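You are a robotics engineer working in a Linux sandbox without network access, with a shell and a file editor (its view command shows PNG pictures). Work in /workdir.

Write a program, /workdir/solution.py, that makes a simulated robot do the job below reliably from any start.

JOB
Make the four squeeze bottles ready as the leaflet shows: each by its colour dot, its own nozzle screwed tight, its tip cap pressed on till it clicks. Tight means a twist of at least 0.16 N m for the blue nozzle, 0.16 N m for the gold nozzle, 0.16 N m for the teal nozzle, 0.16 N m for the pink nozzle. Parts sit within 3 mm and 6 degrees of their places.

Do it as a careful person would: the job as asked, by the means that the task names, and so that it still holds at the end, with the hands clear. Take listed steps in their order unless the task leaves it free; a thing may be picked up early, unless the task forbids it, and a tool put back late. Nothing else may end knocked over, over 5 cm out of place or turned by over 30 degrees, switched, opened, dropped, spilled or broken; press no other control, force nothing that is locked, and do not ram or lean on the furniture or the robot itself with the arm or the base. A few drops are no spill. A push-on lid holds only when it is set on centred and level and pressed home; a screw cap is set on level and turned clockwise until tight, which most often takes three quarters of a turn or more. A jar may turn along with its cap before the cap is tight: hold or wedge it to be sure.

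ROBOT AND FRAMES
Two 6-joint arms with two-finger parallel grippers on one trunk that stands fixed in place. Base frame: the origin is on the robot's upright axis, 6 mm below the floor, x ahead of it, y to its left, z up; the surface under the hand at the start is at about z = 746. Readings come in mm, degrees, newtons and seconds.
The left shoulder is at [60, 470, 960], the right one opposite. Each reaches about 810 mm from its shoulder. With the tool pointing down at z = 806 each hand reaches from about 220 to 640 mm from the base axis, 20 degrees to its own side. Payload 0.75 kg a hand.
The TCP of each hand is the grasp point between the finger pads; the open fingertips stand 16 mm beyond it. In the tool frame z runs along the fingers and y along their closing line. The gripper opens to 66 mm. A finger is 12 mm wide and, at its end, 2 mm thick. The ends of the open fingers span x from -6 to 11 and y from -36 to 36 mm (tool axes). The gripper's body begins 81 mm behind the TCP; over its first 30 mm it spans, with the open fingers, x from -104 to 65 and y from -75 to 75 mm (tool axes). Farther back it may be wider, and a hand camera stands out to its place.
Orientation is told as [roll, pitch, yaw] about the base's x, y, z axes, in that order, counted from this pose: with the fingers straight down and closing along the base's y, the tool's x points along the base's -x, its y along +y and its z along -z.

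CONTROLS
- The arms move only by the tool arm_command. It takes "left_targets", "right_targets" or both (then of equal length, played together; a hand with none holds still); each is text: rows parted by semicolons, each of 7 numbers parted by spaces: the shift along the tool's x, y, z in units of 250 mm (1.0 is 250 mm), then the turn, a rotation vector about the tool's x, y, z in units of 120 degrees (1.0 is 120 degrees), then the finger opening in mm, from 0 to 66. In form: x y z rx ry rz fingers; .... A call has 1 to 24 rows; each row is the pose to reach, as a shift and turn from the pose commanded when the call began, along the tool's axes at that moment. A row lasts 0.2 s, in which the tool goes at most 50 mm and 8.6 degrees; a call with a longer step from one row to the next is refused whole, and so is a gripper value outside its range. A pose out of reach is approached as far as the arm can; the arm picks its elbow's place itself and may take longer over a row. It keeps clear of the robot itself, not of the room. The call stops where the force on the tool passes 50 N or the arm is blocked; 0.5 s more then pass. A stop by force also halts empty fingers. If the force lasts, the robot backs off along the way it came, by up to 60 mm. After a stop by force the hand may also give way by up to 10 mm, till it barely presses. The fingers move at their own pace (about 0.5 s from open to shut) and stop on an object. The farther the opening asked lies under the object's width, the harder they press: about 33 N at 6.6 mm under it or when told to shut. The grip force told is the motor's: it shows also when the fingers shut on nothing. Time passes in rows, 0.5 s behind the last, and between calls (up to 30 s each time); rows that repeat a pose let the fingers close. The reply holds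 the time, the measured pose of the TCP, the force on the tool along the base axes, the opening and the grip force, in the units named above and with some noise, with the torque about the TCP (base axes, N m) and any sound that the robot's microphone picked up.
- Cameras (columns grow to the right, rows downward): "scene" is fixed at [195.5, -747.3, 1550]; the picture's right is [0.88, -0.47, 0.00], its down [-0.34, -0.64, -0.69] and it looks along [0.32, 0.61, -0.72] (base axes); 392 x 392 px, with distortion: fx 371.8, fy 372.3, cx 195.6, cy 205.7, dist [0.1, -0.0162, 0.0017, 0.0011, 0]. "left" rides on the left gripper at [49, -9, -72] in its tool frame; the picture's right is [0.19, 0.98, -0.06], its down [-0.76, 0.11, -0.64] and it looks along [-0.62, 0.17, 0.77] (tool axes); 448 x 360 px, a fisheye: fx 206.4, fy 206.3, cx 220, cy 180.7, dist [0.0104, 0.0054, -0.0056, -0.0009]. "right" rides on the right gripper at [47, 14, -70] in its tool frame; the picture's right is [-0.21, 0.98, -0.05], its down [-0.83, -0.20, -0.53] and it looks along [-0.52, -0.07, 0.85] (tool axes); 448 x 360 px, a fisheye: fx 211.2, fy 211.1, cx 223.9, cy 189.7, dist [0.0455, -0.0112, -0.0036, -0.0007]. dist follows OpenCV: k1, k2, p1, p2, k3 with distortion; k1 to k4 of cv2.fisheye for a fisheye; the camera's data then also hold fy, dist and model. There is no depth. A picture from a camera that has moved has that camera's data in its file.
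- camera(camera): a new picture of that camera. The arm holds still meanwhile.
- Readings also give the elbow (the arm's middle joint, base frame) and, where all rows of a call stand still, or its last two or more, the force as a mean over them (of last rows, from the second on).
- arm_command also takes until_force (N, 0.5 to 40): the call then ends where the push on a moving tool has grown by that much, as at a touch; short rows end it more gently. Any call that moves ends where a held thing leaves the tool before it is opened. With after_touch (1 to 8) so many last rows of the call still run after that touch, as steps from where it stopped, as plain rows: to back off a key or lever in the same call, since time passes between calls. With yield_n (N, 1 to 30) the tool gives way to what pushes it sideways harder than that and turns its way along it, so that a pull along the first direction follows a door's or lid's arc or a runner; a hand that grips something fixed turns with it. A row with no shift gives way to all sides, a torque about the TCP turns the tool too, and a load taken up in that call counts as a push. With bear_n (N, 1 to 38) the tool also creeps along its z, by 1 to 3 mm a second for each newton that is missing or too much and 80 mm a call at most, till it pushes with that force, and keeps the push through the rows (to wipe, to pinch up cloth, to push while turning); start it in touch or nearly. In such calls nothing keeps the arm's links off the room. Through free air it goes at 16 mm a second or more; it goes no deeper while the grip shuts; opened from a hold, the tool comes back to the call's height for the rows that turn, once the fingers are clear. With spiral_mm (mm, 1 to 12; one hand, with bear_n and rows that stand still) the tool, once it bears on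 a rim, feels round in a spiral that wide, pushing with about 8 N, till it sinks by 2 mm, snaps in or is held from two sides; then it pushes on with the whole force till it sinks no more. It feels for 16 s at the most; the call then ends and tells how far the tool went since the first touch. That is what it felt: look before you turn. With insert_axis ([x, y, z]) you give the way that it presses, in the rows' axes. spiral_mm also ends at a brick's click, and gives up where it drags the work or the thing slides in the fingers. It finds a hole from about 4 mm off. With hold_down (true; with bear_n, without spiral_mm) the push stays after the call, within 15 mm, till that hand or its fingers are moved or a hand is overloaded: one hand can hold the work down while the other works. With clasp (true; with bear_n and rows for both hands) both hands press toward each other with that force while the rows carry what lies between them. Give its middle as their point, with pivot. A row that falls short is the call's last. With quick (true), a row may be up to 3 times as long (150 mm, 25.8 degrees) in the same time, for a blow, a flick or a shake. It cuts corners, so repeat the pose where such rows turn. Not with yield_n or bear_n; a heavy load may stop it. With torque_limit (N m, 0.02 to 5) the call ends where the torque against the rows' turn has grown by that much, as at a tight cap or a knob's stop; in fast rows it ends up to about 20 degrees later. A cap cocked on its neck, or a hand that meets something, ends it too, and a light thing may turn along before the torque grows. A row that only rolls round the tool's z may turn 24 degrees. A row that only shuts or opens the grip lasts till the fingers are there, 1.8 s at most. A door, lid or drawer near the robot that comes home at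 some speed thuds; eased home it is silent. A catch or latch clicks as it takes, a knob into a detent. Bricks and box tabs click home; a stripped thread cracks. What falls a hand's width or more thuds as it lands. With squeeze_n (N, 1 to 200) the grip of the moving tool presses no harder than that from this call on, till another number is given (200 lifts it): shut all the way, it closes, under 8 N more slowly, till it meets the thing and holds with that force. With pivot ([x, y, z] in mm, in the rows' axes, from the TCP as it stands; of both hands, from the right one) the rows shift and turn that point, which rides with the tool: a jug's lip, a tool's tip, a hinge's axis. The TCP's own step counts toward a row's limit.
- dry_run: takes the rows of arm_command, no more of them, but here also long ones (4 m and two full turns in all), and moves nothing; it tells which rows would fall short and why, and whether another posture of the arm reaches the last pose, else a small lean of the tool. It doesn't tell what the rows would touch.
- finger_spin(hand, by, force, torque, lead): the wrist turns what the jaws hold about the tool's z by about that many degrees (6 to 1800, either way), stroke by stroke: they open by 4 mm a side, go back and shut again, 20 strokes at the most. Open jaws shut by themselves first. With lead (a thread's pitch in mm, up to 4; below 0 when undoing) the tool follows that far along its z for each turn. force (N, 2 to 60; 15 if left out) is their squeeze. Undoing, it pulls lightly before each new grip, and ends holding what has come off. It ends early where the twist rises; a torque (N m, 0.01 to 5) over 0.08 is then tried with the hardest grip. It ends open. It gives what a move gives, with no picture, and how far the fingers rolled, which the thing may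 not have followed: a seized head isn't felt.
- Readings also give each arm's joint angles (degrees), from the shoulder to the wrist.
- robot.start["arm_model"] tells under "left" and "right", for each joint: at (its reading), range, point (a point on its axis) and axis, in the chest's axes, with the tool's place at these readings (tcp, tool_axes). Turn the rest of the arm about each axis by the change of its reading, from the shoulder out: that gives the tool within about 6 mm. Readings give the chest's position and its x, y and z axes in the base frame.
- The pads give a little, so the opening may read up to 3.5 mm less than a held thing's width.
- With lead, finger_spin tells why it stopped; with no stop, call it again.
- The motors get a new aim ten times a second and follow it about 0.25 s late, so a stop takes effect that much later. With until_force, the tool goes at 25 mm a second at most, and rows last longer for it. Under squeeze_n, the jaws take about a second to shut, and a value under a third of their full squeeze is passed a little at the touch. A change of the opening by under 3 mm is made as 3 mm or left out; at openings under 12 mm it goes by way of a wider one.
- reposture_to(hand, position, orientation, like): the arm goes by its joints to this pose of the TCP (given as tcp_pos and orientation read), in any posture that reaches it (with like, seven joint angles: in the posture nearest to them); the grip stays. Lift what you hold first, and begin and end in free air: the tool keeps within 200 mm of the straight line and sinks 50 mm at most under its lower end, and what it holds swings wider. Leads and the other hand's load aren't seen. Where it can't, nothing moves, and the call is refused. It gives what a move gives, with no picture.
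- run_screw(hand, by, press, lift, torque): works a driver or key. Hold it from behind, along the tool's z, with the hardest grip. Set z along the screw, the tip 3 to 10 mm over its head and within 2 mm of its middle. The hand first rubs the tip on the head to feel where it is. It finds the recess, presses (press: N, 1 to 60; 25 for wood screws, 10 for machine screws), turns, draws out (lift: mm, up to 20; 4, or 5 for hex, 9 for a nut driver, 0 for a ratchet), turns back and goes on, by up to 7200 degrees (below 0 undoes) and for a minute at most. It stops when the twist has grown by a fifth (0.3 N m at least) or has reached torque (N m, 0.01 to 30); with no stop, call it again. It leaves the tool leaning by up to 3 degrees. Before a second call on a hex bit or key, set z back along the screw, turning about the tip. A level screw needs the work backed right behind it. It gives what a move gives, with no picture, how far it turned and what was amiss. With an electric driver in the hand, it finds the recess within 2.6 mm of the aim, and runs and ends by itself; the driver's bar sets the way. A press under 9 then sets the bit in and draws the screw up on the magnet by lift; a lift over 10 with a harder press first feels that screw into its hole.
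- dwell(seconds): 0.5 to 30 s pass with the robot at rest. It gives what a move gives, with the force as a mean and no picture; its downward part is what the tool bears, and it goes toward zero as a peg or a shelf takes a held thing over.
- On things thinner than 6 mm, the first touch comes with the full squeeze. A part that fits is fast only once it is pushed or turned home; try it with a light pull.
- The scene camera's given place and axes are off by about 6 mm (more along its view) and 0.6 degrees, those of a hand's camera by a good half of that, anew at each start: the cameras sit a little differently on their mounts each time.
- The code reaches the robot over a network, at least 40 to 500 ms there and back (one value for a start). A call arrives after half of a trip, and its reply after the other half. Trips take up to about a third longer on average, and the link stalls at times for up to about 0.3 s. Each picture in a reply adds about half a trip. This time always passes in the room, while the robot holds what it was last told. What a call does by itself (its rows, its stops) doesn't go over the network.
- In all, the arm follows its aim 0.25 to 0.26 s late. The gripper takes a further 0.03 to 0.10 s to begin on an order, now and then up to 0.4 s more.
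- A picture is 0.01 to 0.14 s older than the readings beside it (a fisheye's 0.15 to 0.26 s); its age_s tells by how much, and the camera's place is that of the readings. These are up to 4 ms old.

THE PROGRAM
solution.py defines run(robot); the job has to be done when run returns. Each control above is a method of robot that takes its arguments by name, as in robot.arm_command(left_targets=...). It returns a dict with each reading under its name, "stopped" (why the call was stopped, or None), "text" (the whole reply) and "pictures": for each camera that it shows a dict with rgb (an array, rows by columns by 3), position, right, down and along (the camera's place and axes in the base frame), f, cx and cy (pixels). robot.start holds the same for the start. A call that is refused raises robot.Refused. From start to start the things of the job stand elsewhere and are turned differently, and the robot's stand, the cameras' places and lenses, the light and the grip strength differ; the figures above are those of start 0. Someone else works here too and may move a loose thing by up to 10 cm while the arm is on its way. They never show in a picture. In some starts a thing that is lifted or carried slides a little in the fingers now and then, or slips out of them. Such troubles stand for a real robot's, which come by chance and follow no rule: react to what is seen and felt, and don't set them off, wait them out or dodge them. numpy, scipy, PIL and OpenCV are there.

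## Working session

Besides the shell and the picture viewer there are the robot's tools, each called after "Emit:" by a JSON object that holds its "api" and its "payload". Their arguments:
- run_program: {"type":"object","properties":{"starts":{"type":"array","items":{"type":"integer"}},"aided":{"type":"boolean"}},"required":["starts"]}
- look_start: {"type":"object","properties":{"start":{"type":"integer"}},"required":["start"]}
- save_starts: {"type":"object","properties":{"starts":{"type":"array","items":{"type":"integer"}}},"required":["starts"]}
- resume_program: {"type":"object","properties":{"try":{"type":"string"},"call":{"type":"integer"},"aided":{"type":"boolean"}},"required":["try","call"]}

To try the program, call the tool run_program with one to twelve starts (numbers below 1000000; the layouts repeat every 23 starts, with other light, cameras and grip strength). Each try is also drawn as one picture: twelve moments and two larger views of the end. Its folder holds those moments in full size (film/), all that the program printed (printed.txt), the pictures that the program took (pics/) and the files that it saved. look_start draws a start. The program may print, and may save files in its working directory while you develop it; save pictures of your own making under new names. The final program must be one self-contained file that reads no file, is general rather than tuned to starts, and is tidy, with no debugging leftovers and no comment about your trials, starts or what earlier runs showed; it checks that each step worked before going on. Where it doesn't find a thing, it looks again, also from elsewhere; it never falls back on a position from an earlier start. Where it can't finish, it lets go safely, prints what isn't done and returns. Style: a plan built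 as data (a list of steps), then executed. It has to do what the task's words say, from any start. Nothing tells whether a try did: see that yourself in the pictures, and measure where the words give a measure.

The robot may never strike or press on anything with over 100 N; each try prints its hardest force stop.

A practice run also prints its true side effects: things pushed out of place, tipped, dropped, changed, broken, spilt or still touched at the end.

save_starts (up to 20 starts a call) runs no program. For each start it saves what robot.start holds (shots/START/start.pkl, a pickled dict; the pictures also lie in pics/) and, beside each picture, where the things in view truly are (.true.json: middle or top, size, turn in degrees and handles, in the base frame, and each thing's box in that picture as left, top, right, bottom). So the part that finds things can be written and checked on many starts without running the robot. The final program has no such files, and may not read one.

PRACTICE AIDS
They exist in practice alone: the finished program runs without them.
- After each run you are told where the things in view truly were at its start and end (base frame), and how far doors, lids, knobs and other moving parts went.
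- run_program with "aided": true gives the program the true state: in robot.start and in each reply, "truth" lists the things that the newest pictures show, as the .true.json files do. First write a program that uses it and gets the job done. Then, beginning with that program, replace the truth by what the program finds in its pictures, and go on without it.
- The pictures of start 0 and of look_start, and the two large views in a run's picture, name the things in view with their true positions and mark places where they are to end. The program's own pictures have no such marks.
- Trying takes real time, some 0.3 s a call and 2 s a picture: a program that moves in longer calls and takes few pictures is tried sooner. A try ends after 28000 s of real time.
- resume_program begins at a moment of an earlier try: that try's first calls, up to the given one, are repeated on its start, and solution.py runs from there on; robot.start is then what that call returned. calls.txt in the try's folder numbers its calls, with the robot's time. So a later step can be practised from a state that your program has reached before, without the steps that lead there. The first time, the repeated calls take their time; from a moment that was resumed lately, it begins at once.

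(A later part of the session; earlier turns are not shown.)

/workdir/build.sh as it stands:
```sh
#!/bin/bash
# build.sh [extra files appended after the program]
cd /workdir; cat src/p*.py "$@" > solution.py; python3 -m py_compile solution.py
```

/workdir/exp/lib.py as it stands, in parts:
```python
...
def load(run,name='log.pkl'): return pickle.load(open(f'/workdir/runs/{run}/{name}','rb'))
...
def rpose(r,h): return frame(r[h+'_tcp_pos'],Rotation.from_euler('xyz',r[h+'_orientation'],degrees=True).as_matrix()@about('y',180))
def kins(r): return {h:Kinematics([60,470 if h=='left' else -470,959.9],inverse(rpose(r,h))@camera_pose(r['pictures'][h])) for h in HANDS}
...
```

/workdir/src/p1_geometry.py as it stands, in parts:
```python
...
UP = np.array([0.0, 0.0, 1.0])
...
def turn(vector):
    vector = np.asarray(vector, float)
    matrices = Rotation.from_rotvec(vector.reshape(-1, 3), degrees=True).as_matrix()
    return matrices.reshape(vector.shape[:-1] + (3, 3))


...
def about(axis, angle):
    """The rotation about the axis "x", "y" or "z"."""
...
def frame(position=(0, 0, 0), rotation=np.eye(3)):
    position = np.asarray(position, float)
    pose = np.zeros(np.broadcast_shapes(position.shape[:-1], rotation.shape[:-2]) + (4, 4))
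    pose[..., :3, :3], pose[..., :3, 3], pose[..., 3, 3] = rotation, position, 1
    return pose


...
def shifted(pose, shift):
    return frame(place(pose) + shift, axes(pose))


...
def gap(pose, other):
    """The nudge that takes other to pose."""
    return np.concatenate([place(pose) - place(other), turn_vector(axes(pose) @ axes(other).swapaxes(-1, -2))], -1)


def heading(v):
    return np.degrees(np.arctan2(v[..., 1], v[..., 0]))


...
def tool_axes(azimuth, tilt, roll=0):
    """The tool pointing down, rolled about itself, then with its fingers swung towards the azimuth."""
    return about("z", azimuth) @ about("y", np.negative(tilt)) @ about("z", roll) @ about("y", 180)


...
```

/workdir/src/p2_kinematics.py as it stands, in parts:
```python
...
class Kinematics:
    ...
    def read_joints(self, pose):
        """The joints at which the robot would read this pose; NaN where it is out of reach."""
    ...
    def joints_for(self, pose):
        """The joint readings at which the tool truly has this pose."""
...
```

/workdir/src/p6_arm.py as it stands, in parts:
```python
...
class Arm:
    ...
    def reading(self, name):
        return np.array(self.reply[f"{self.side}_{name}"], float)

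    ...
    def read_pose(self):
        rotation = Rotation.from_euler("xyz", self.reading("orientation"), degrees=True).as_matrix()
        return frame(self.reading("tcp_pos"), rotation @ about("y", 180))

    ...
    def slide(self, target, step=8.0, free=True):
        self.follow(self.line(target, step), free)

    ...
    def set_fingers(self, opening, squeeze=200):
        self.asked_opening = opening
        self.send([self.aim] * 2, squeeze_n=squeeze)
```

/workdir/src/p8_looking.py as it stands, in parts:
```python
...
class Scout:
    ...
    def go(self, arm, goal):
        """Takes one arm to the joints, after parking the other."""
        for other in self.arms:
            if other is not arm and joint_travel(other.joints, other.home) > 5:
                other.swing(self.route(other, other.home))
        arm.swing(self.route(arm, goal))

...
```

```bash
cd /workdir; cat > exp/t17.py <<'E'
from lib import *
def chain(runs,side='right'):
    out=[]; cmd=None; K=kins(load(runs[0][0])[0][1])[side]
    for run,last in runs:
        for n,k,kw,r in load(run,'moves.pkl'):
            if n>last: break
            if k=='reposture_to' and kw['hand']==side: cmd=frame(kw['position'],Rotation.from_euler('xyz',kw['orientation'],degrees=True).as_matrix()@about('y',180))
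            elif side+'_targets' in kw:
                if r['stopped'] or 'bear_n' in kw: cmd=None
                if cmd is None: continue
                row=np.array(kw[side+'_targets'].split(';')[-1].split(),float); cmd=cmd@frame(row[:3]*250,turn(row[3:6]*120))
            else: continue
            q=K.read_joints(rpose(r,side)); J=gap(K.read_pose(q+.01*np.eye(6)),K.read_pose(q))/np.radians(.01)*[1e-3,1e-3,1e-3,*[np.radians(1)]*3]
            out.append((n,q,K.read_joints(cmd)-q,J@np.r_[r[side+'_contact_force'],r[side+'_ft_torque']]))
    return map(np.array,zip(*out))
if __name__=='__main__':
  for runs,side in (([('013_start5',123),('014_start5',177),('016_start5',217),('017_start5',277),('018_start5',314),('021_start5',999)],'right'),([('013_start0',999)],'left'),([('013_start2',999)],'right'),([('013_start3',999)],'left')):
    n,q,d,tau=chain(runs,side); print(len(n))
    for j in range(6):
        A=np.c_[d[:,j],np.ones(len(d))]; c=np.linalg.lstsq(A,-tau[:,j],rcond=None)[0]; print(' ',j,c,'res %.3f sd %.2f corr %.2f'%(np.std(A@c+tau[:,j]),d[:,j].std(),np.corrcoef(d[:,j],-tau[:,j])[0,1]))
    if n[-1]>300:
        for i in range(-5,0): print(n[i],d[i],-tau[i])
E
cd exp; python3 t17.py
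```

```text
236
  0 [0.06 0.01] res 1.443 sd 0.13 corr 0.01
  1 [0.55 0.81] res 1.349 sd 1.20 corr 0.44
  2 [2.75 0.65] res 1.798 sd 0.49 corr 0.60
  3 [-0.05 -0.01] res 0.374 sd 0.62 corr -0.08
  4 [-1.79 -0.04] res 1.858 sd 0.27 corr -0.25
  5 [0.   0.01] res 0.056 sd 0.58 corr 0.04
377 [ 0.03 -0.25  0.3  -0.51 -0.16  0.25] [-0.46  1.91  1.81  0.52  0.18 -0.01]
378 [ 0.06 -0.09  0.12 -0.64 -0.15  0.2 ] [-0.04  2.61  2.41  0.73  0.16 -0.03]
379 [ 0.03  0.08 -0.06 -0.41 -0.16 -0.03] [-0.3   2.91  2.44  0.73  0.11 -0.03]
380 [ 0.04  0.29 -0.63  0.19 -0.06 -0.07] [ 0.49  3.04  0.03  0.12 -1.5  -0.04]
381 [ 0.04  0.66 -0.03  0.5  -0.05  0.08] [ 0.5   5.27  2.37  1.01 -0.89  0.05]
35
  0 [ 0.09 -0.03] res 0.614 sd 0.15 corr 0.02
  1 [0.4  0.06] res 0.949 sd 0.71 corr 0.29
  2 [2.3  0.52] res 1.755 sd 0.47 corr 0.52
  3 [-0.04 -0.05] res 0.197 sd 0.41 corr -0.09
  4 [ 0.41 -0.17] res 1.382 sd 0.35 corr 0.10
  5 [0.01 0.01] res 0.038 sd 0.46 corr 0.15
37
  0 [-0.04  0.03] res 0.451 sd 0.23 corr -0.02
  1 [0.25 0.11] res 1.019 sd 0.69 corr 0.17
  2 [2.07 0.87] res 1.857 sd 0.44 corr 0.44
  3 [ 0.   -0.01] res 0.190 sd 0.97 corr 0.01
  4 [0.71 0.04] res 1.290 sd 0.28 corr 0.15
  5 [-0. -0.] res 0.028 sd 0.94 corr -0.03
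35
  0 [1.05 0.09] res 0.744 sd 0.18 corr 0.25
  1 [0.48 0.28] res 0.996 sd 0.74 corr 0.34
  2 [2.21 0.72] res 2.043 sd 0.37 corr 0.37
  3 [-0.01 -0.  ] res 0.185 sd 0.89 corr -0.07
  4 [2.04 0.01] res 1.497 sd 0.28 corr 0.35
  5 [0.01 0.  ] res 0.034 sd 0.91 corr 0.16
```

```bash
cd /workdir && cat > exp/e3.py <<'E'
FROM=('013_start5',123)
def body(robot,S,sc):
    a=S.arms[0]; a.set_fingers(0)
    for spot,az,tilt in (((330,-10),70,45),((330,-10),-60,45),((560,500),0,0),((720,480),0,40),((450,520),180,20)):
        s=np.r_[spot,sc.table]; T=frame(s,tool_axes(heading(s-a.kinematics.shoulder)+az,tilt))@frame([-6,0,-16])
        S.go(a,a.kinematics.joints_for(shifted(T,40*UP))); a.slide(shifted(T,6*UP)); n0=robot.n
        for h in range(0,-40,-4):
            a.slide(shifted(T,h*UP),4,False)
            if a.reading('contact_force')[2]>28: break
        print((n0,robot.n),h,gap(a.pose,T),a.reading('contact_force')); a.slide(shifted(T,40*UP),free=False)
E
./build.sh exp/dev.py exp/x.py exp/e3.py
```

```text
(no output)
```

Emit:
{"api": "resume_program", "payload": {"try": "013_start5", "call": 123, "aided": true}}

```text
start 5: the program crashed; ended at 281 s after 11 calls; force stops 1, the hardest at 50 N; side effects: none; picture: runs/023_start5/film.png
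truly, at the start (base frame, mm): squeeze bottle holder middle [467.0, -100.0, 769.0], turned -93.0 degrees; blue squeeze bottle middle [509.0, 341.0, 807.0], turned -178.0 degrees; gold squeeze bottle middle [608.0, 135.0, 807.0], turned 152.0 degrees; teal squeeze bottle middle [407.0, 131.0, 797.0], turned -53.0 degrees; pink squeeze bottle middle [549.0, 200.0, 807.0], turned 22.0 degrees; blue nozzle middle [462.0, -557.0, 773.0], turned 78.0 degrees; gold nozzle middle [437.0, -435.0, 773.0], turned 49.0 degrees; teal nozzle middle [508.0, -457.0, 773.0], turned -179.0 degrees; pink nozzle middle [543.0, -369.0, 773.0], turned 131.0 degrees; blue tip cap middle [257.0, -300.0, 755.0], turned 39.0 degrees; gold tip cap middle [297.0, -454.0, 765.0], turned 66.0 degrees; teal tip cap middle [334.0, -327.0, 765.0], turned -98.0 degrees; pink tip cap middle [341.0, -457.0, 765.0], turned 34.0 degrees; nozzle board middle [428.0, -430.0, 754.0], turned -103.0 degrees; bottle board middle [576.0, 216.0, 754.0], turned -118.0 degrees
truly, at the end (base frame, mm): squeeze bottle holder middle [467.0, -100.0, 769.0], turned -93.0 degrees; blue squeeze bottle middle [509.0, 341.0, 807.0], turned -178.0 degrees; gold squeeze bottle middle [608.0, 135.0, 807.0], turned 152.0 degrees; teal squeeze bottle middle [407.0, 131.0, 797.0], turned -53.0 degrees; pink squeeze bottle middle [549.0, 200.0, 807.0], turned 22.0 degrees; blue nozzle middle [462.0, -557.0, 773.0], turned 78.0 degrees; gold nozzle middle [437.0, -435.0, 773.0], turned 49.0 degrees; teal nozzle middle [508.0, -457.0, 773.0], turned -179.0 degrees; pink nozzle middle [543.0, -369.0, 773.0], turned 131.0 degrees; blue tip cap middle [257.0, -300.0, 755.0], turned 39.0 degrees; gold tip cap middle [297.0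, -454.0, 765.0], turned 66.0 degrees; teal tip cap middle [334.0, -327.0, 765.0], turned -98.0 degrees; pink tip cap middle [341.0, -457.0, 765.0], turned 34.0 degrees; nozzle board middle [428.0, -430.0, 754.0], turned -103.0 degrees; bottle board middle [576.0, 216.0, 754.0], turned -118.0 degrees
n 134
Traceback (most recent call last):
  File "solution.py", line 1278, in run
    try: body(robot,S,S.scene)
         ~~~~^^^^^^^^^^^^^^^^^
  File "solution.py", line 1295, in body
    a.slide(shifted(T,h*UP),4,False)
    ~~~~~~~^^^^^^^^^^^^^^^^^^^^^^^^^
  File "solution.py", line 873, in slide
    self.follow(self.line(target, step), free)
    ~~~~~~~~~~~^^^^^^^^^^^^^^^^^^^^^^^^^^^^^^^
  File "solution.py", line 841, in follow
    self.send(aims, **options)
    ~~~~~~~~~^^^^^^^^^^^^^^^^^
  File "solution.py", line 834, in send
    raise Setback(f"the {self.side} arm {self.reply['stopped']}")
<run_path>.Setback: the left arm stopped in row 7 (left hand): the force on the tool passed its limit at 50 N (the readings are from after the stop); the commanded pose is now the measured one
```

```bash
cd /workdir/exp && python3 -c "
from t17 import *
n,q,d,tau=chain([('013_start5',123),('023_start5',999)],'left'); M={m[0]:m[3] for m in load('023_start5','moves.pkl')}
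for i in range(-8,0): print(n[i],M[n[i]]['left_tcp_pos'],M[n[i]]['left_contact_force'],d[i],-tau[i])
print(q[-1])"
```

```text
126 [323.1, -7.4, 811.2] [-0.3, 2.5, 3.0] [ 0.08  0.05 -0.66  0.13  0.23  0.34] [-0.5   1.2   0.02 -0.24 -0.64 -0.02]
127 [322.0, -4.2, 800.6] [-0.8, 7.8, 2.8] [ 0.1  -0.16 -0.62  0.25  0.12  0.25] [-1.58  0.34 -1.58  0.17 -1.46  0.02]
128 [323.4, -5.3, 766.9] [-3.2, 9.9, 4.4] [ 0.08 -0.42 -0.8   0.24 -0.12  0.03] [-1.29  0.15 -2.42  0.52 -2.29  0.04]
129 [323.7, -6.3, 765.7] [-4.3, 10.7, 8.9] [ 0.07  0.05 -0.59  0.3  -0.12  0.05] [-0.8   2.45 -1.49  0.22 -2.41  0.01]
130 [324.1, -7.2, 765.3] [-5.8, 17.0, 13.4] [ 0.09  0.25 -0.53  0.36 -0.6  -0.46] [-1.67  3.58 -2.43  0.22 -3.75 -0.04]
131 [324.1, -7.3, 765.2] [-5.9, 8.9, 16.5] [ 0.18  0.7   0.15  0.28 -0.87 -0.52] [ 0.48  6.73  0.86 -0.52 -2.44 -0.01]
132 [324.1, -7.3, 765.1] [-11.1, 23.1, 22.2] [ 0.31  1.06 -0.39  0.02 -1.35 -0.49] [-0.63  6.76 -2.6   0.17 -5.26 -0.16]
133 [324.1, -7.4, 765.1] [-12.2, 22.2, 26.5] [ 0.38  1.49 -0.59 -0.1  -1.71 -0.51] [-0.1   8.88 -1.59 -0.17 -5.69 -0.18]
[ -75.84   54.41   71.99   51.55   62.96 -116.45]
```

```bash
cd /workdir && sed -i "s/if a.reading('contact_force')\[2\]>28: break/if norm(a.reading('contact_force'))>30: break/; s/range(0,-40,-4)/range(0,-40,-3)/; s/((330,-10),70,45),((330,-10),-60,45)/((330,-10),-75,45),((330,450),90,45)/" exp/e3.py && ./build.sh exp/dev.py exp/x.py exp/e3.py
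```

```text
(no output)
```

Emit:
{"api": "resume_program", "payload": {"try": "013_start5", "call": 123, "aided": true}}

```text
start 5: the program crashed; ended at 339 s after 37 calls; force stops 0; side effects: none; picture: runs/024_start5/film.png
truly, at the start (base frame, mm): squeeze bottle holder middle [467.0, -100.0, 769.0], turned -93.0 degrees; blue squeeze bottle middle [509.0, 341.0, 807.0], turned -178.0 degrees; gold squeeze bottle middle [608.0, 135.0, 807.0], turned 152.0 degrees; teal squeeze bottle middle [407.0, 131.0, 797.0], turned -53.0 degrees; pink squeeze bottle middle [549.0, 200.0, 807.0], turned 22.0 degrees; blue nozzle middle [462.0, -557.0, 773.0], turned 78.0 degrees; gold nozzle middle [437.0, -435.0, 773.0], turned 49.0 degrees; teal nozzle middle [508.0, -457.0, 773.0], turned -179.0 degrees; pink nozzle middle [543.0, -369.0, 773.0], turned 131.0 degrees; blue tip cap middle [257.0, -300.0, 755.0], turned 39.0 degrees; gold tip cap middle [297.0, -454.0, 765.0], turned 66.0 degrees; teal tip cap middle [334.0, -327.0, 765.0], turned -98.0 degrees; pink tip cap middle [341.0, -457.0, 765.0], turned 34.0 degrees; nozzle board middle [428.0, -430.0, 754.0], turned -103.0 degrees; bottle board middle [576.0, 216.0, 754.0], turned -118.0 degrees
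truly, at the end (base frame, mm): squeeze bottle holder middle [467.0, -100.0, 769.0], turned -93.0 degrees; blue squeeze bottle middle [509.0, 341.0, 807.0], turned -178.0 degrees; gold squeeze bottle middle [608.0, 135.0, 807.0], turned 152.0 degrees; teal squeeze bottle middle [407.0, 131.0, 797.0], turned -53.0 degrees; pink squeeze bottle middle [549.0, 200.0, 807.0], turned 22.0 degrees; blue nozzle middle [462.0, -557.0, 773.0], turned 78.0 degrees; gold nozzle middle [437.0, -435.0, 773.0], turned 49.0 degrees; teal nozzle middle [508.0, -457.0, 773.0], turned -179.0 degrees; pink nozzle middle [543.0, -369.0, 773.0], turned 131.0 degrees; blue tip cap middle [257.0, -300.0, 755.0], turned 39.0 degrees; gold tip cap middle [297.0, -454.0, 765.0], turned 66.0 degrees; teal tip cap middle [334.0, -327.0, 765.0], turned -98.0 degrees; pink tip cap middle [341.0, -457.0, 765.0], turned 34.0 degrees; nozzle board middle [428.0, -430.0, 754.0], turned -103.0 degrees; bottle board middle [576.0, 216.0, 754.0], turned -118.0 degrees
(126, 131) -12 [ 1.71 -0.7   2.48 -0.77  0.18 -0.38] [-9.7 18.9 21.8]
(136, 139) -6 [ 1.26 -0.83  2.04  0.26 -0.35  0.12] [-15.4  -1.1  34. ]
(143, 149) -15 [ 1.    0.32  1.19  0.21 -0.26 -0.11] [-17.6   0.   26.8]
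(152, 157) -12 [ 3.98  0.27  3.72  0.01 -1.24 -0.09] [-35.3  -1.1  24. ]
n 160
Traceback (most recent call last):
  File "solution.py", line 1278, in run
    try: body(robot,S,S.scene)
         ~~~~^^^^^^^^^^^^^^^^^
  File "solution.py", line 1293, in body
    S.go(a,a.kinematics.joints_for(shifted(T,40*UP))); a.slide(shifted(T,6*UP)); n0=robot.n
                                                       ~~~~~~~^^^^^^^^^^^^^^^^^
  File "solution.py", line 873, in slide
    self.follow(self.line(target, step), free)
                ~~~~~~~~~^^^^^^^^^^^^^^
  File "solution.py", line 869, in line
    raise Setback(f"the {self.side} arm cannot reach there")
<run_path>.Setback: the left arm cannot reach there
```

```bash
cd /workdir/exp && python3 -c "
from t17 import *
import re
n,q,d,tau=chain([('013_start5',123),('024_start5',999)],'left'); D=[];Tq=[]
for a,b in re.findall(r'\((\d+), (\d+)\)',open('../runs/024_start5/printed.txt').read()):
    i=(n>int(a)+1)&(n<=int(b)); x=np.linspace(0,1,i.sum()); D.append(np.polyfit(x,d[i],1)[0]); Tq.append(np.polyfit(x,-tau[i],1)[0]); print(D[-1],Tq[-1])
D=np.array(D);Tq=np.array(Tq); print((D*Tq).sum(0)/(D*D).sum(0))"
```

```text
[-0.15  0.9  -0.03 -0.05 -1.08  0.35] [-1.62  3.73  1.1   0.38 -1.15  0.13]
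[ 0.16  0.42 -0.25  0.25 -0.52 -0.31] [ 0.17  1.23 -2.46  0.5  -2.01 -0.19]
[-0.01  1.38 -0.86  0.08 -1.11 -0.07] [-0.37 -0.32 -6.97 -0.09 -5.26  0.05]
[ 0.02  0.77 -0.15  0.42  0.66 -0.52] [ 0.12  3.57  0.11  0.07 -0.08  0.06]
[5.6  1.78 7.98 0.51 2.59 0.14]
```

```bash
cd /workdir && ls && cat build.sh && cat src/p1_geometry.py src/p2_kinematics.py
```

```text
__pycache__
build.sh
exp
mont.py
pics
runs
shots
solution.py
src
start0
tab.py
v
#!/bin/bash
# build.sh [extra files appended after the program]
cd /workdir; cat src/p*.py "$@" > solution.py; python3 -m py_compile solution.py
"""Readies four squeeze bottles: each into its pocket, nozzle screwed tight, tip cap clicked on.

The hands first calibrate themselves on the holder and survey the table. The job is then a list of
steps; every step looks for its part, carries it (with regrasps or a change of hands where reach or
the part's attitude call for it), fits it and checks the result. Units are mm, degrees and newtons.
"""
import itertools
from dataclasses import dataclass, field
from functools import cached_property

import cv2
import numpy as np
from scipy.spatial import ConvexHull
from scipy.spatial.transform import Rotation

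HANDS = ("left", "right")
COLOURS = ("pink", "teal", "gold", "blue")
UP = np.array([0.0, 0.0, 1.0])


class Setback(Exception):
    """A step did not work out; it may be tried again."""


# ------------------------------------------------------------------------------------------------
# Geometry. Poses are 4 x 4 matrices; all helpers also take stacks of them.
# ------------------------------------------------------------------------------------------------

def norm(v):
    return np.linalg.norm(v, axis=-1)


def unit(v):
    return v / (norm(v)[..., None] + 1e-12)


def turn(vector):
    vector = np.asarray(vector, float)
    matrices = Rotation.from_rotvec(vector.reshape(-1, 3), degrees=True).as_matrix()
    return matrices.reshape(vector.shape[:-1] + (3, 3))


def turn_vector(matrix):
    return Rotation.from_matrix(matrix.reshape(-1, 3, 3)).as_rotvec(degrees=True).reshape(matrix.shape[:-1])


def about(axis, angle):
    """The rotation about the axis "x", "y" or "z"."""
    k = "xyz".index(axis)
    i, j = (k + 1) % 3, (k + 2) % 3
    angle = np.radians(angle)
    matrix = np.zeros(np.shape(angle) + (3, 3))
    matrix[..., k, k] = 1
    matrix[..., i, i] = matrix[..., j, j] = np.cos(angle)
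    matrix[..., j, i] = np.sin(angle)
    matrix[..., i, j] = -np.sin(angle)
    return matrix


def frame(position=(0, 0, 0), rotation=np.eye(3)):
    position = np.asarray(position, float)
    pose = np.zeros(np.broadcast_shapes(position.shape[:-1], rotation.shape[:-2]) + (4, 4))
    pose[..., :3, :3], pose[..., :3, 3], pose[..., 3, 3] = rotation, position, 1
    return pose


def place(pose):
    return pose[..., :3, 3]


def axes(pose):
    return pose[..., :3, :3]


def inverse(pose):
    back = axes(pose).swapaxes(-1, -2)
    return frame(-(back @ place(pose)[..., None])[..., 0], back)


def carry(pose, points):
    """Rows of points from the pose's frame into the frame that the pose is given in."""
    return np.asarray(points, float) @ axes(pose).swapaxes(-1, -2) + place(pose)[..., None, :]


def shifted(pose, shift):
    return frame(place(pose) + shift, axes(pose))


def nudged(pose, change):
    """The pose shifted by change[:3] and turned by change[3:] about its own origin."""
    return frame(place(pose) + change[..., :3], turn(change[..., 3:]) @ axes(pose))


def gap(pose, other):
    """The nudge that takes other to pose."""
    return np.concatenate([place(pose) - place(other), turn_vector(axes(pose) @ axes(other).swapaxes(-1, -2))], -1)


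def heading(v):
    return np.degrees(np.arctan2(v[..., 1], v[..., 0]))


def lean(pose):
    """The angle between the pose's z axis and straight up."""
    return np.degrees(np.arccos(np.clip(pose[..., 2, 2], -1, 1)))


def wrap(angle, period=360):
    return (angle + period / 2) % period - period / 2


def tool_axes(azimuth, tilt, roll=0):
    """The tool pointing down, rolled about itself, then with its fingers swung towards the azimuth."""
    return about("z", azimuth) @ about("y", np.negative(tilt)) @ about("z", roll) @ about("y", 180)


def grid(*values):
    """All combinations of the values, one to a row."""
    return np.stack(np.meshgrid(*values, indexing="ij"), -1).reshape(-1, len(values)).astype(float)


# ------------------------------------------------------------------------------------------------
# Kinematics
# ------------------------------------------------------------------------------------------------

UPPER_ARM, FOREARM, HAND_LENGTH, ELBOW_CRANK = 305.85, 300.0, 199.7, 11.23

# What the readings miss, and how large each part is expected to be.
ERROR_SIZES = np.concatenate([
    [0.4, 0.3, 0.4, 1.5, 1.5, 1.5],      # zero of each joint
    [0.3, 0.3, 0.3, 0.4, 0.4, 0.3],      # drift of each joint per radian
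    [0.3, 0.3, 0.3, 0.3],                # sag of shoulder, elbow, forearm and wrist
    [3.0, 3.0, 3.0, 0.5, 0.5, 0.5],      # place of the arm on the trunk
    [3.0, 3.0, 4.0, 0.35, 0.35, 0.35],   # place of the camera on the hand
])


class Kinematics:
    """One arm's geometry, with what calibration has learnt about its errors."""

    def __init__(self, shoulder, camera_mount):
        self.shoulder, self.camera_mount = np.array(shoulder, float), camera_mount
        self.errors = np.zeros(len(ERROR_SIZES))

    def links(self, q):
        """The poses of elbow, wrist and tool."""
        waist = about("z", q[..., 0])
        elbow = self.shoulder + UPPER_ARM * (waist @ about("y", q[..., 1] + ELBOW_CRANK))[..., 2]
        forearm = waist @ about("y", q[..., 1] + q[..., 2])
        wrist = frame(elbow + FOREARM * forearm[..., 2], forearm @ about("z", q[..., 3]))
        tool = axes(wrist) @ about("y", q[..., 4]) @ about("z", q[..., 5])
        return frame(elbow, forearm), wrist, frame(place(wrist) + HAND_LENGTH * tool[..., 2], tool)

    def read_pose(self, q):
        return self.links(q)[2]

    def read_joints(self, pose):
        """The joints at which the robot would read this pose; NaN where it is out of reach."""
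        wrist = place(pose) - HAND_LENGTH * pose[..., :3, 2] - self.shoulder
        cosine = (norm(wrist) ** 2 - UPPER_ARM ** 2 - FOREARM ** 2) / (2 * UPPER_ARM * FOREARM)
        bend = np.arccos(np.where(np.abs(cosine) < 1.01, np.clip(cosine, -1, 1), np.nan))
        raised = (np.arctan2(norm(wrist[..., :2]), wrist[..., 2])
                  - np.arctan2(FOREARM * np.sin(bend), UPPER_ARM + FOREARM * np.cos(bend)))
        waist, raised, bend = heading(wrist), np.degrees(raised), np.degrees(bend)
        rest = (about("z", waist) @ about("y", raised + bend)).swapaxes(-1, -2) @ axes(pose)
        return np.stack([waist, raised - ELBOW_CRANK, bend + ELBOW_CRANK, heading(rest[..., 2]), lean(rest),
                         heading(rest[..., 2, :] * [-1, 1, 1])], -1)

    def true_pose(self, q, errors=None):
        errors = self.errors if errors is None else errors
        elbow, wrist, tool = self.links(q)
        mass = place(wrist) + 100 * tool[..., :3, 2]
        hinges = [(self.shoulder, elbow[..., :3, 1], 500), (place(elbow), elbow[..., :3, 1], 300),
                  (place(wrist), wrist[..., :3, 2], 100), (place(wrist), wrist[..., :3, 1], 100)]
        load = np.stack([np.cross(mass - at, axis)[..., 2] / lever for at, axis, lever in hinges], -1)
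        q = q + errors[..., 0:6] + errors[..., 6:12] * np.radians(q - [0, 30, 70, 0, 60, 0])
        q[..., 1:5] += errors[..., 12:16] * load
        base = frame(self.shoulder)
        return nudged(base, errors[..., 16:22]) @ inverse(base) @ self.read_pose(q)

    def true_mount(self, errors=None):
        return nudged(self.camera_mount, (self.errors if errors is None else errors)[..., 22:28])

    def joints_for(self, pose):
        """The joint readings at which the tool truly has this pose."""
        q = self.read_joints(pose)
        for _ in range(2):
            q = self.read_joints(pose @ inverse(self.true_pose(q)) @ self.read_pose(q))
        return q
```

```bash
cd /workdir && cat src/p3_views.py src/p4_holder.py
```

```text
# ------------------------------------------------------------------------------------------------
# Pictures
# ------------------------------------------------------------------------------------------------

# Cross sections of a finger: tool z, its span in x, and its span in y outward from the pad's tip.
FINGER = np.array([[16, -3, 6.5, 0, 1.5], [-30, -22, 16, 3.5, 23], [-42, -29, 26, 4.5, 27], [-76, -27, 22, 6, 28]])
FINGER_LEVELS = (16, 11, 5, -2, -10, -20, -30, -42, -53, -64, -76)


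def finger_rings(opening, side, levels):
    """Points round a finger at each of the levels along the tool's z."""
    sections = np.stack([np.interp(levels, FINGER[::-1, 0], column) for column in FINGER[::-1].T], -1)
    return np.array([grid(np.linspace(x0, x1, 4), side * (opening / 2 + np.array([y0, y1])), [z]) for z, x0, x1, y0, y1 in sections])


def camera_pose(picture):
    rotation = np.array([picture["right"], picture["down"], picture["along"]], float).T
    return frame(picture["position"], turn(turn_vector(rotation)))


def sample(image, pixels, smooth=cv2.INTER_LINEAR):
    pixels = np.asarray(pixels, np.float32)
    flat = pixels.ndim == 2
    values = cv2.remap(image, pixels[None] if flat else pixels, None, smooth)
    return values[0] if flat else values


def fill(mask, pixels, value=1):
    """Paints the convex hull of the pixels."""
    hull = cv2.convexHull(np.clip(pixels, -4000, 4000).astype(np.float32))
    cv2.fillConvexPoly(mask, np.round(hull * 16).astype(np.int32), value, shift=4)


class View:
    """A picture from a hand's fisheye camera, with the state of the hand when it was taken."""

    def __init__(self, picture, kinematics, joints, opening):
        self.kinematics, self.joints, self.opening = kinematics, joints, opening
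        self.focal = np.array([picture["f"], picture["fy"]])
        self.centre = np.array([picture["cx"], picture["cy"]])
        self.lens = np.r_[np.asarray(picture["dist"], float)[::-1], 1]
        self.raw = np.asarray(picture["rgb"], np.uint8)
        self.rgb = cv2.GaussianBlur(self.raw.astype(np.float32), (0, 0), 0.7)
        self.locate()

    def locate(self):
        """Works out where the camera was, and which pixels the fingers and the lens leave free."""
        self.tool = self.kinematics.true_pose(self.joints)
        self.pose = self.tool @ self.kinematics.true_mount()
        hidden = np.zeros(self.raw.shape[:2], np.uint8)
        for side in (-1, 1):
            rings = self.project(carry(self.tool, finger_rings(self.opening, side, FINGER_LEVELS)))
            for pair in zip(rings, rings[1:]):
                fill(hidden, np.vstack(pair))
        self.fingers = hidden
        rows, columns = np.indices(hidden.shape)
        off_axis = np.hypot(columns - self.centre[0], rows - self.centre[1])
        radii = off_axis.astype(int).ravel()
        lit = np.bincount(radii, self.rgb.max(2).ravel() > 25) / np.maximum(np.bincount(radii), 1)
        hidden = hidden | (off_axis > np.flatnonzero(lit > 0.2).max() - 2)
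        self.free = 1 - cv2.dilate(hidden, np.ones((5, 5)), borderType=cv2.BORDER_CONSTANT, borderValue=1)

    @cached_property
    def tints(self):
        """For each colour, how strongly each pixel has it, whatever the light and the colour cast."""
        pixels = self.rgb[::4, ::4][self.free[::4, ::4] > 0]
        brightest = pixels.max(1)
        grey = pixels[(pixels.min(1) > 0.78 * brightest) & (brightest > 70) & (brightest < 245)]
        cast = np.median(grey / grey.mean(1, keepdims=True), 0) if len(grey) > 100 else 1
        r, g, b = cv2.split(self.rgb / np.float32(cast))
        top, low = np.maximum(np.maximum(r, g), b) + 12, np.minimum(np.minimum(r, g), b)
        tints = {"blue": (b - np.maximum(r, g)) / top,
                 "teal": (np.minimum(g, 1.15 * b) - r) / top,
                 "pink": np.minimum(r - g, 3 * (b - g)) / top,
                 "gold": np.minimum(np.minimum(r, g) - b, 4 * g - 1.7 * r) / (g + 12),
                 "white": 0.5 * low / top + low / 300}
        return {name: np.maximum(tint, 0) for name, tint in tints.items()}

    def project(self, points):
        local = (points - place(self.pose)) @ axes(self.pose)
        off = np.hypot(local[..., 0], local[..., 1]) + 1e-9
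        angle = np.arctan2(off, local[..., 2])
        bent = angle * np.polyval(self.lens, np.minimum(angle, 1.4) ** 2)
        return local[..., :2] * (bent / off)[..., None] * self.focal + self.centre

    def rays(self, pixels):
        flat = (np.asarray(pixels, float) - self.centre) / self.focal
        angle = bent = norm(flat)
        for _ in range(6):
            angle = bent / np.polyval(self.lens, np.minimum(angle, 1.4) ** 2)
        return np.concatenate([unit(flat) * np.sin(angle)[..., None], np.cos(angle)[..., None]], -1) @ axes(self.pose).T

    def on_level(self, pixels, height):
        """Where the pixels' rays meet a level plane; very far off for rays that do not."""
        rays = self.rays(pixels)
        return place(self.pose) + rays * ((height - self.pose[2, 3]) / np.minimum(rays[..., 2], -1e-3))[..., None]

    def sees(self, points, mask=None):
        return sample(self.free if mask is None else mask, self.project(points), cv2.INTER_NEAREST) > 0

    def without(self, clouds):
        """The free pixels, less those that the hulls of the point clouds cover."""
        mask = self.free.copy()
        for points in clouds:
            ahead = unit(points - place(self.pose)) @ self.pose[:3, 2] > 0.1
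            if ahead.sum() > 2:
                fill(mask, self.project(points[ahead]), 0)
        return mask


@dataclass
class Fit:
    """A shape's pose as fitted to edges."""
    pose: np.ndarray
    information: np.ndarray
    hits: float      # edge points that lie where the shape puts them
    tried: int       # edge points that were in sight

    @property
    def quality(self):
        return self.hits / (self.tried + 4)


def find_edges(shape, pose, view, reach, free):
    """Searches across the shape's outline; gives its points, the edges found, their normals and weights."""
    points, outward, along, kinds = shape.outline(carry(inverse(pose), [place(view.pose)])[0])
    pixels, outer, onward = view.project(carry(pose, np.stack([points, points + 0.1 * outward, points + 0.1 * along])))
    normals = unit((onward - pixels)[:, ::-1] * [1, -1])
    normals *= np.sign(np.sum(normals * (outer - pixels), 1))[:, None]
    steps = np.arange(-reach - 2.5, reach + 2.6, 0.5)
    lines = pixels[:, None] + steps[:, None] * normals[:, None]
    clear = sample(free, lines, cv2.INTER_NEAREST) > 0
    middle = len(steps) // 2
    in_sight = clear[:, middle - 2:middle + 3].all(1)
    slope, merit = shape.edge_signal(view, lines, kinds)
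    best = 1 + (merit * slope * clear[:, 4:-4])[:, 1:-1].argmax(1)
    rows = np.arange(len(best))
    for _ in range(2):
        best = np.clip(best + np.stack([slope[rows, best + k] for k in (-1, 0, 1)]).argmax(0) - 1, 1, slope.shape[1] - 2)
    before, peak, after = (slope[rows, best + k] for k in (-1, 0, 1))
    offset = steps[best + 4] + 0.25 * np.clip((before - after) / np.minimum(before - 2 * peak + after, -1e-6), -2, 2)
    weight = np.clip(peak * merit[rows, best] / 6 - 0.4, 0, 1) * (peak >= np.maximum(before, after))
    return tuple(a[in_sight] for a in (points, pixels + offset[:, None] * normals, normals, weight))


def fit_shape(shape, pose, views, spread, reaches=(4, 3, 2, 1.5), masks=None, expected=None):
    """Moves the shape onto its edges in the views.

    spread holds the directions (columns, as nudges) in which the pose may leave the expected one,
    each as long as is usual; six numbers stand for the base axes.
    """
    spread = np.diag(spread) if np.ndim(spread) == 1 else spread
    prior = np.linalg.inv(spread @ spread.T)
    expected = pose if expected is None else expected
    masks = masks or [view.free for view in views]
    trials = np.vstack([np.zeros(6), 0.01 * np.eye(6)])
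    for reach in reaches:
        edges = [find_edges(shape, pose, view, reach, mask) for view, mask in zip(views, masks)]
        found = np.concatenate([weight for *_, weight in edges])
        for tolerance in (reach, reach / 2, reach / 3.5):
            poses = nudged(pose, trials)
            misses = np.hstack([np.sum((view.project(carry(poses, points)) - pixels) * normals, -1)
                                for view, (points, pixels, normals, _) in zip(views, edges)])
            slopes = (misses[1:] - misses[0]) / 0.01
            weight = found / (1 + (misses[0] / tolerance) ** 2) ** 2 / 0.4 ** 2
            information = slopes * weight @ slopes.T
            pose = nudged(pose, -np.linalg.solve(information + prior, slopes * weight @ misses[0] + prior @ gap(pose, expected)))
    return Fit(pose, information, np.sum(found * np.exp(-(misses[0] / 0.8) ** 2)), len(found))


# ------------------------------------------------------------------------------------------------
# The holder, which is also the target that the hands calibrate on
# ------------------------------------------------------------------------------------------------

USUAL_TABLE, USUAL_SCALE = 742.0, 0.97


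class HolderShape:
    """The holder's top face: four square pockets in a row along x, and a colour dot beside each."""

    # How the colour changes on the way out of a pocket.
    BRIGHTER = np.array([0.7, 0.6, 0.4])

    def __init__(self, scale):
        self.scale = scale
        row = 66 * (np.arange(4) - 1.5)
        self.pockets, self.dots = scale * grid(row, [8], [0]), scale * grid(row, [-30], [0])
        self.pocket_half, self.dot_radius, self.depth = 20.65 * scale, 9.5 * scale, 28 * scale
        self.half, self.height = scale * np.array([135, 45, 0]), 40 * scale
        parts = [self._border(centre, np.array([self.pocket_half] * 2 + [0]), 6, 0) for centre in self.pockets]
        parts.append(self._border(np.zeros(3), self.half, 12, 1))
        around = about("z", np.arange(0, 360, 30))
        parts += [(dot + self.dot_radius * around[..., 0], around[..., 0], around[..., 1], np.ones(len(around)))
                  for dot in self.dots]
        self._outline = [np.concatenate(column) for column in zip(*parts)]

    @staticmethod
    def _border(centre, half, count, kind):
        sides = about("z", np.repeat([0, 90, 180, 270], count))
        steps = np.tile(np.linspace(-0.8, 0.8, count), 4)[:, None]
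        return centre + half * (sides[..., 0] + steps * sides[..., 1]), sides[..., 0], sides[..., 1], np.full(4 * count, kind)

    def outline(self, eye):
        return self._outline

    def edge_signal(self, view, lines, kinds):
        colours = sample(view.rgb, lines, cv2.INTER_CUBIC)
        change = colours[:, 5:-3] - colours[:, 3:-5]
        slope = np.where(kinds[:, None] == 0, change @ self.BRIGHTER, norm(change))
        return slope, np.ones_like(slope)


def search_holder(view, shape, height):
    """Finds the holder anywhere in a view, as four dark squares in a row in wood."""
    cell = 3
    xs, ys = np.arange(200, 900, cell), np.arange(-600, 600, cell)
    spots = grid(xs, ys, [height]).reshape(len(xs), len(ys), 3)
    flat, seen = sample(view.rgb, view.project(spots)) + 1, view.sees(spots)
    red = np.log(flat[..., 0] + 10)
    wood = (seen & (flat[..., 0] > 1.2 * flat[..., 2])).astype(np.float32)
    inner = cv2.blur(red, (8, 8))
    around = [np.round(10.5 * about("z", angle)[:2, 0]).astype(int) for angle in range(0, 360, 30)]
    rim = np.sort([np.roll(cv2.blur(red, (2, 2)), step, (0, 1)) for step in around], 0)[2]
    dark = np.clip(rim - inner, 0, 1) * np.mean([np.roll(wood, step, (0, 1)) for step in around], 0) ** 2 * seen
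    dark = cv2.GaussianBlur(dark, (0, 0), 1.5)
    peaks = np.argwhere((dark == cv2.dilate(dark, np.ones((11, 11)))) & (dark > 0.08))
    rows = []
    for a, b in itertools.combinations(peaks, 2):
        if 155 < cell * norm(b - a) < 235:
            values = dark[tuple(np.round(np.linspace(a, b, 7)).astype(int).T)]
            rows.append((values[::2].min() - values[1::2].max(), spots[tuple(a)], spots[tuple(b)]))
    fits = []
    for strength, a, b in sorted(rows, key=lambda row: -row[0])[:2]:
        if strength < 0.05:
            break
        eye = place(view.pose)
        middle = eye + ((a + b) / 2 - eye) * np.ptp(shape.pockets[:, 0]) / norm(b - a)
        for way in (b - a, a - b):
            guess = frame(middle, about("z", heading(way))) @ frame(-shape.pockets.mean(0))
            fits.append(fit_shape(shape, guess, [view], [20, 20, 20, 4, 4, 4], reaches=(4, 4, 3, 2, 1.5)))
    best = max(fits, key=lambda fit: fit.hits, default=None)
    return best if best and best.quality > 0.72 and best.hits > 100 else None


class Calibration:
    """Solves for the holder's pose and size and both arms' errors from all sightings of the holder."""

    def __init__(self, kinematics):
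        self.kinematics, self.sightings = kinematics, []
        self.shape, self.pose = HolderShape(USUAL_SCALE), None

    @property
    def table(self):
        return USUAL_TABLE if self.pose is None else self.pose[2, 3] - self.shape.height

    def add(self, view, fit):
        lever = np.eye(6)
        lever[:3, 3:] = np.radians(np.cross(place(fit.pose) - place(view.pose), np.eye(3)))
        jitter = lever * [0.3, 0.3, 0.3, 0.08, 0.08, 0.08]
        doubt = np.linalg.inv(fit.information + 1e-4 * np.eye(6)) + jitter @ jitter.T
        seen = inverse(view.pose) @ fit.pose
        self.sightings.append((view.kinematics, view.joints, frame(place(seen) / self.shape.scale, axes(seen)),
                               np.linalg.inv(np.linalg.cholesky(doubt))))
        if self.pose is None:
            self.pose = frame(place(fit.pose), about("z", heading(fit.pose[:3, 0])))
        self.solve()

    def _misses(self, unknowns):
        holder = frame(unknowns[:, None, :3], about("z", unknowns[:, None, 3]))
        misses = []
        for kinematics, errors in zip(self.kinematics, np.split(unknowns[:, None, 5:], 2, -1)):
            own = [sighting[1:] for sighting in self.sightings if sighting[0] is kinematics]
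            if own:
                joints, seen, trust = map(np.array, zip(*own))
                errors = errors * ERROR_SIZES
                found = (kinematics.true_pose(joints, errors) @ kinematics.true_mount(errors)
                         @ frame(place(seen) * unknowns[:, None, 4:5] / 100, axes(seen)))
                misses.append((trust @ gap(found, holder)[..., None])[..., 0])
        return np.concatenate(misses, 1)

    def solve(self):
        unknowns = np.concatenate([place(self.pose), [heading(self.pose[:3, 0]), 100 * self.shape.scale],
                                   *(kinematics.errors / ERROR_SIZES for kinematics in self.kinematics)])
        count = len(unknowns)
        usual, pull = np.zeros(count), np.ones(count)
        usual[4], pull[:5] = 100 * USUAL_SCALE, [0, 0, 0, 0, 0.1]
        for _ in range(3):
            misses = self._misses(unknowns + np.vstack([np.zeros(count), 0.01 * np.eye(count)]))
            weight = np.repeat(1 / (1 + (norm(misses[0]) / 6) ** 2), 6)
            misses = misses.reshape(count + 1, -1)
            slopes = (misses[1:] - misses[0]) / 0.01
            unknowns -= np.linalg.solve(slopes * weight @ slopes.T + np.diag(pull),
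                                        slopes * weight @ misses[0] + pull * (unknowns - usual))
        self.pose, self.shape = frame(unknowns[:3], about("z", unknowns[3])), HolderShape(unknowns[4] / 100)
        for kinematics, errors in zip(self.kinematics, np.split(unknowns[5:], 2)):
            kinematics.errors = errors * ERROR_SIZES
```

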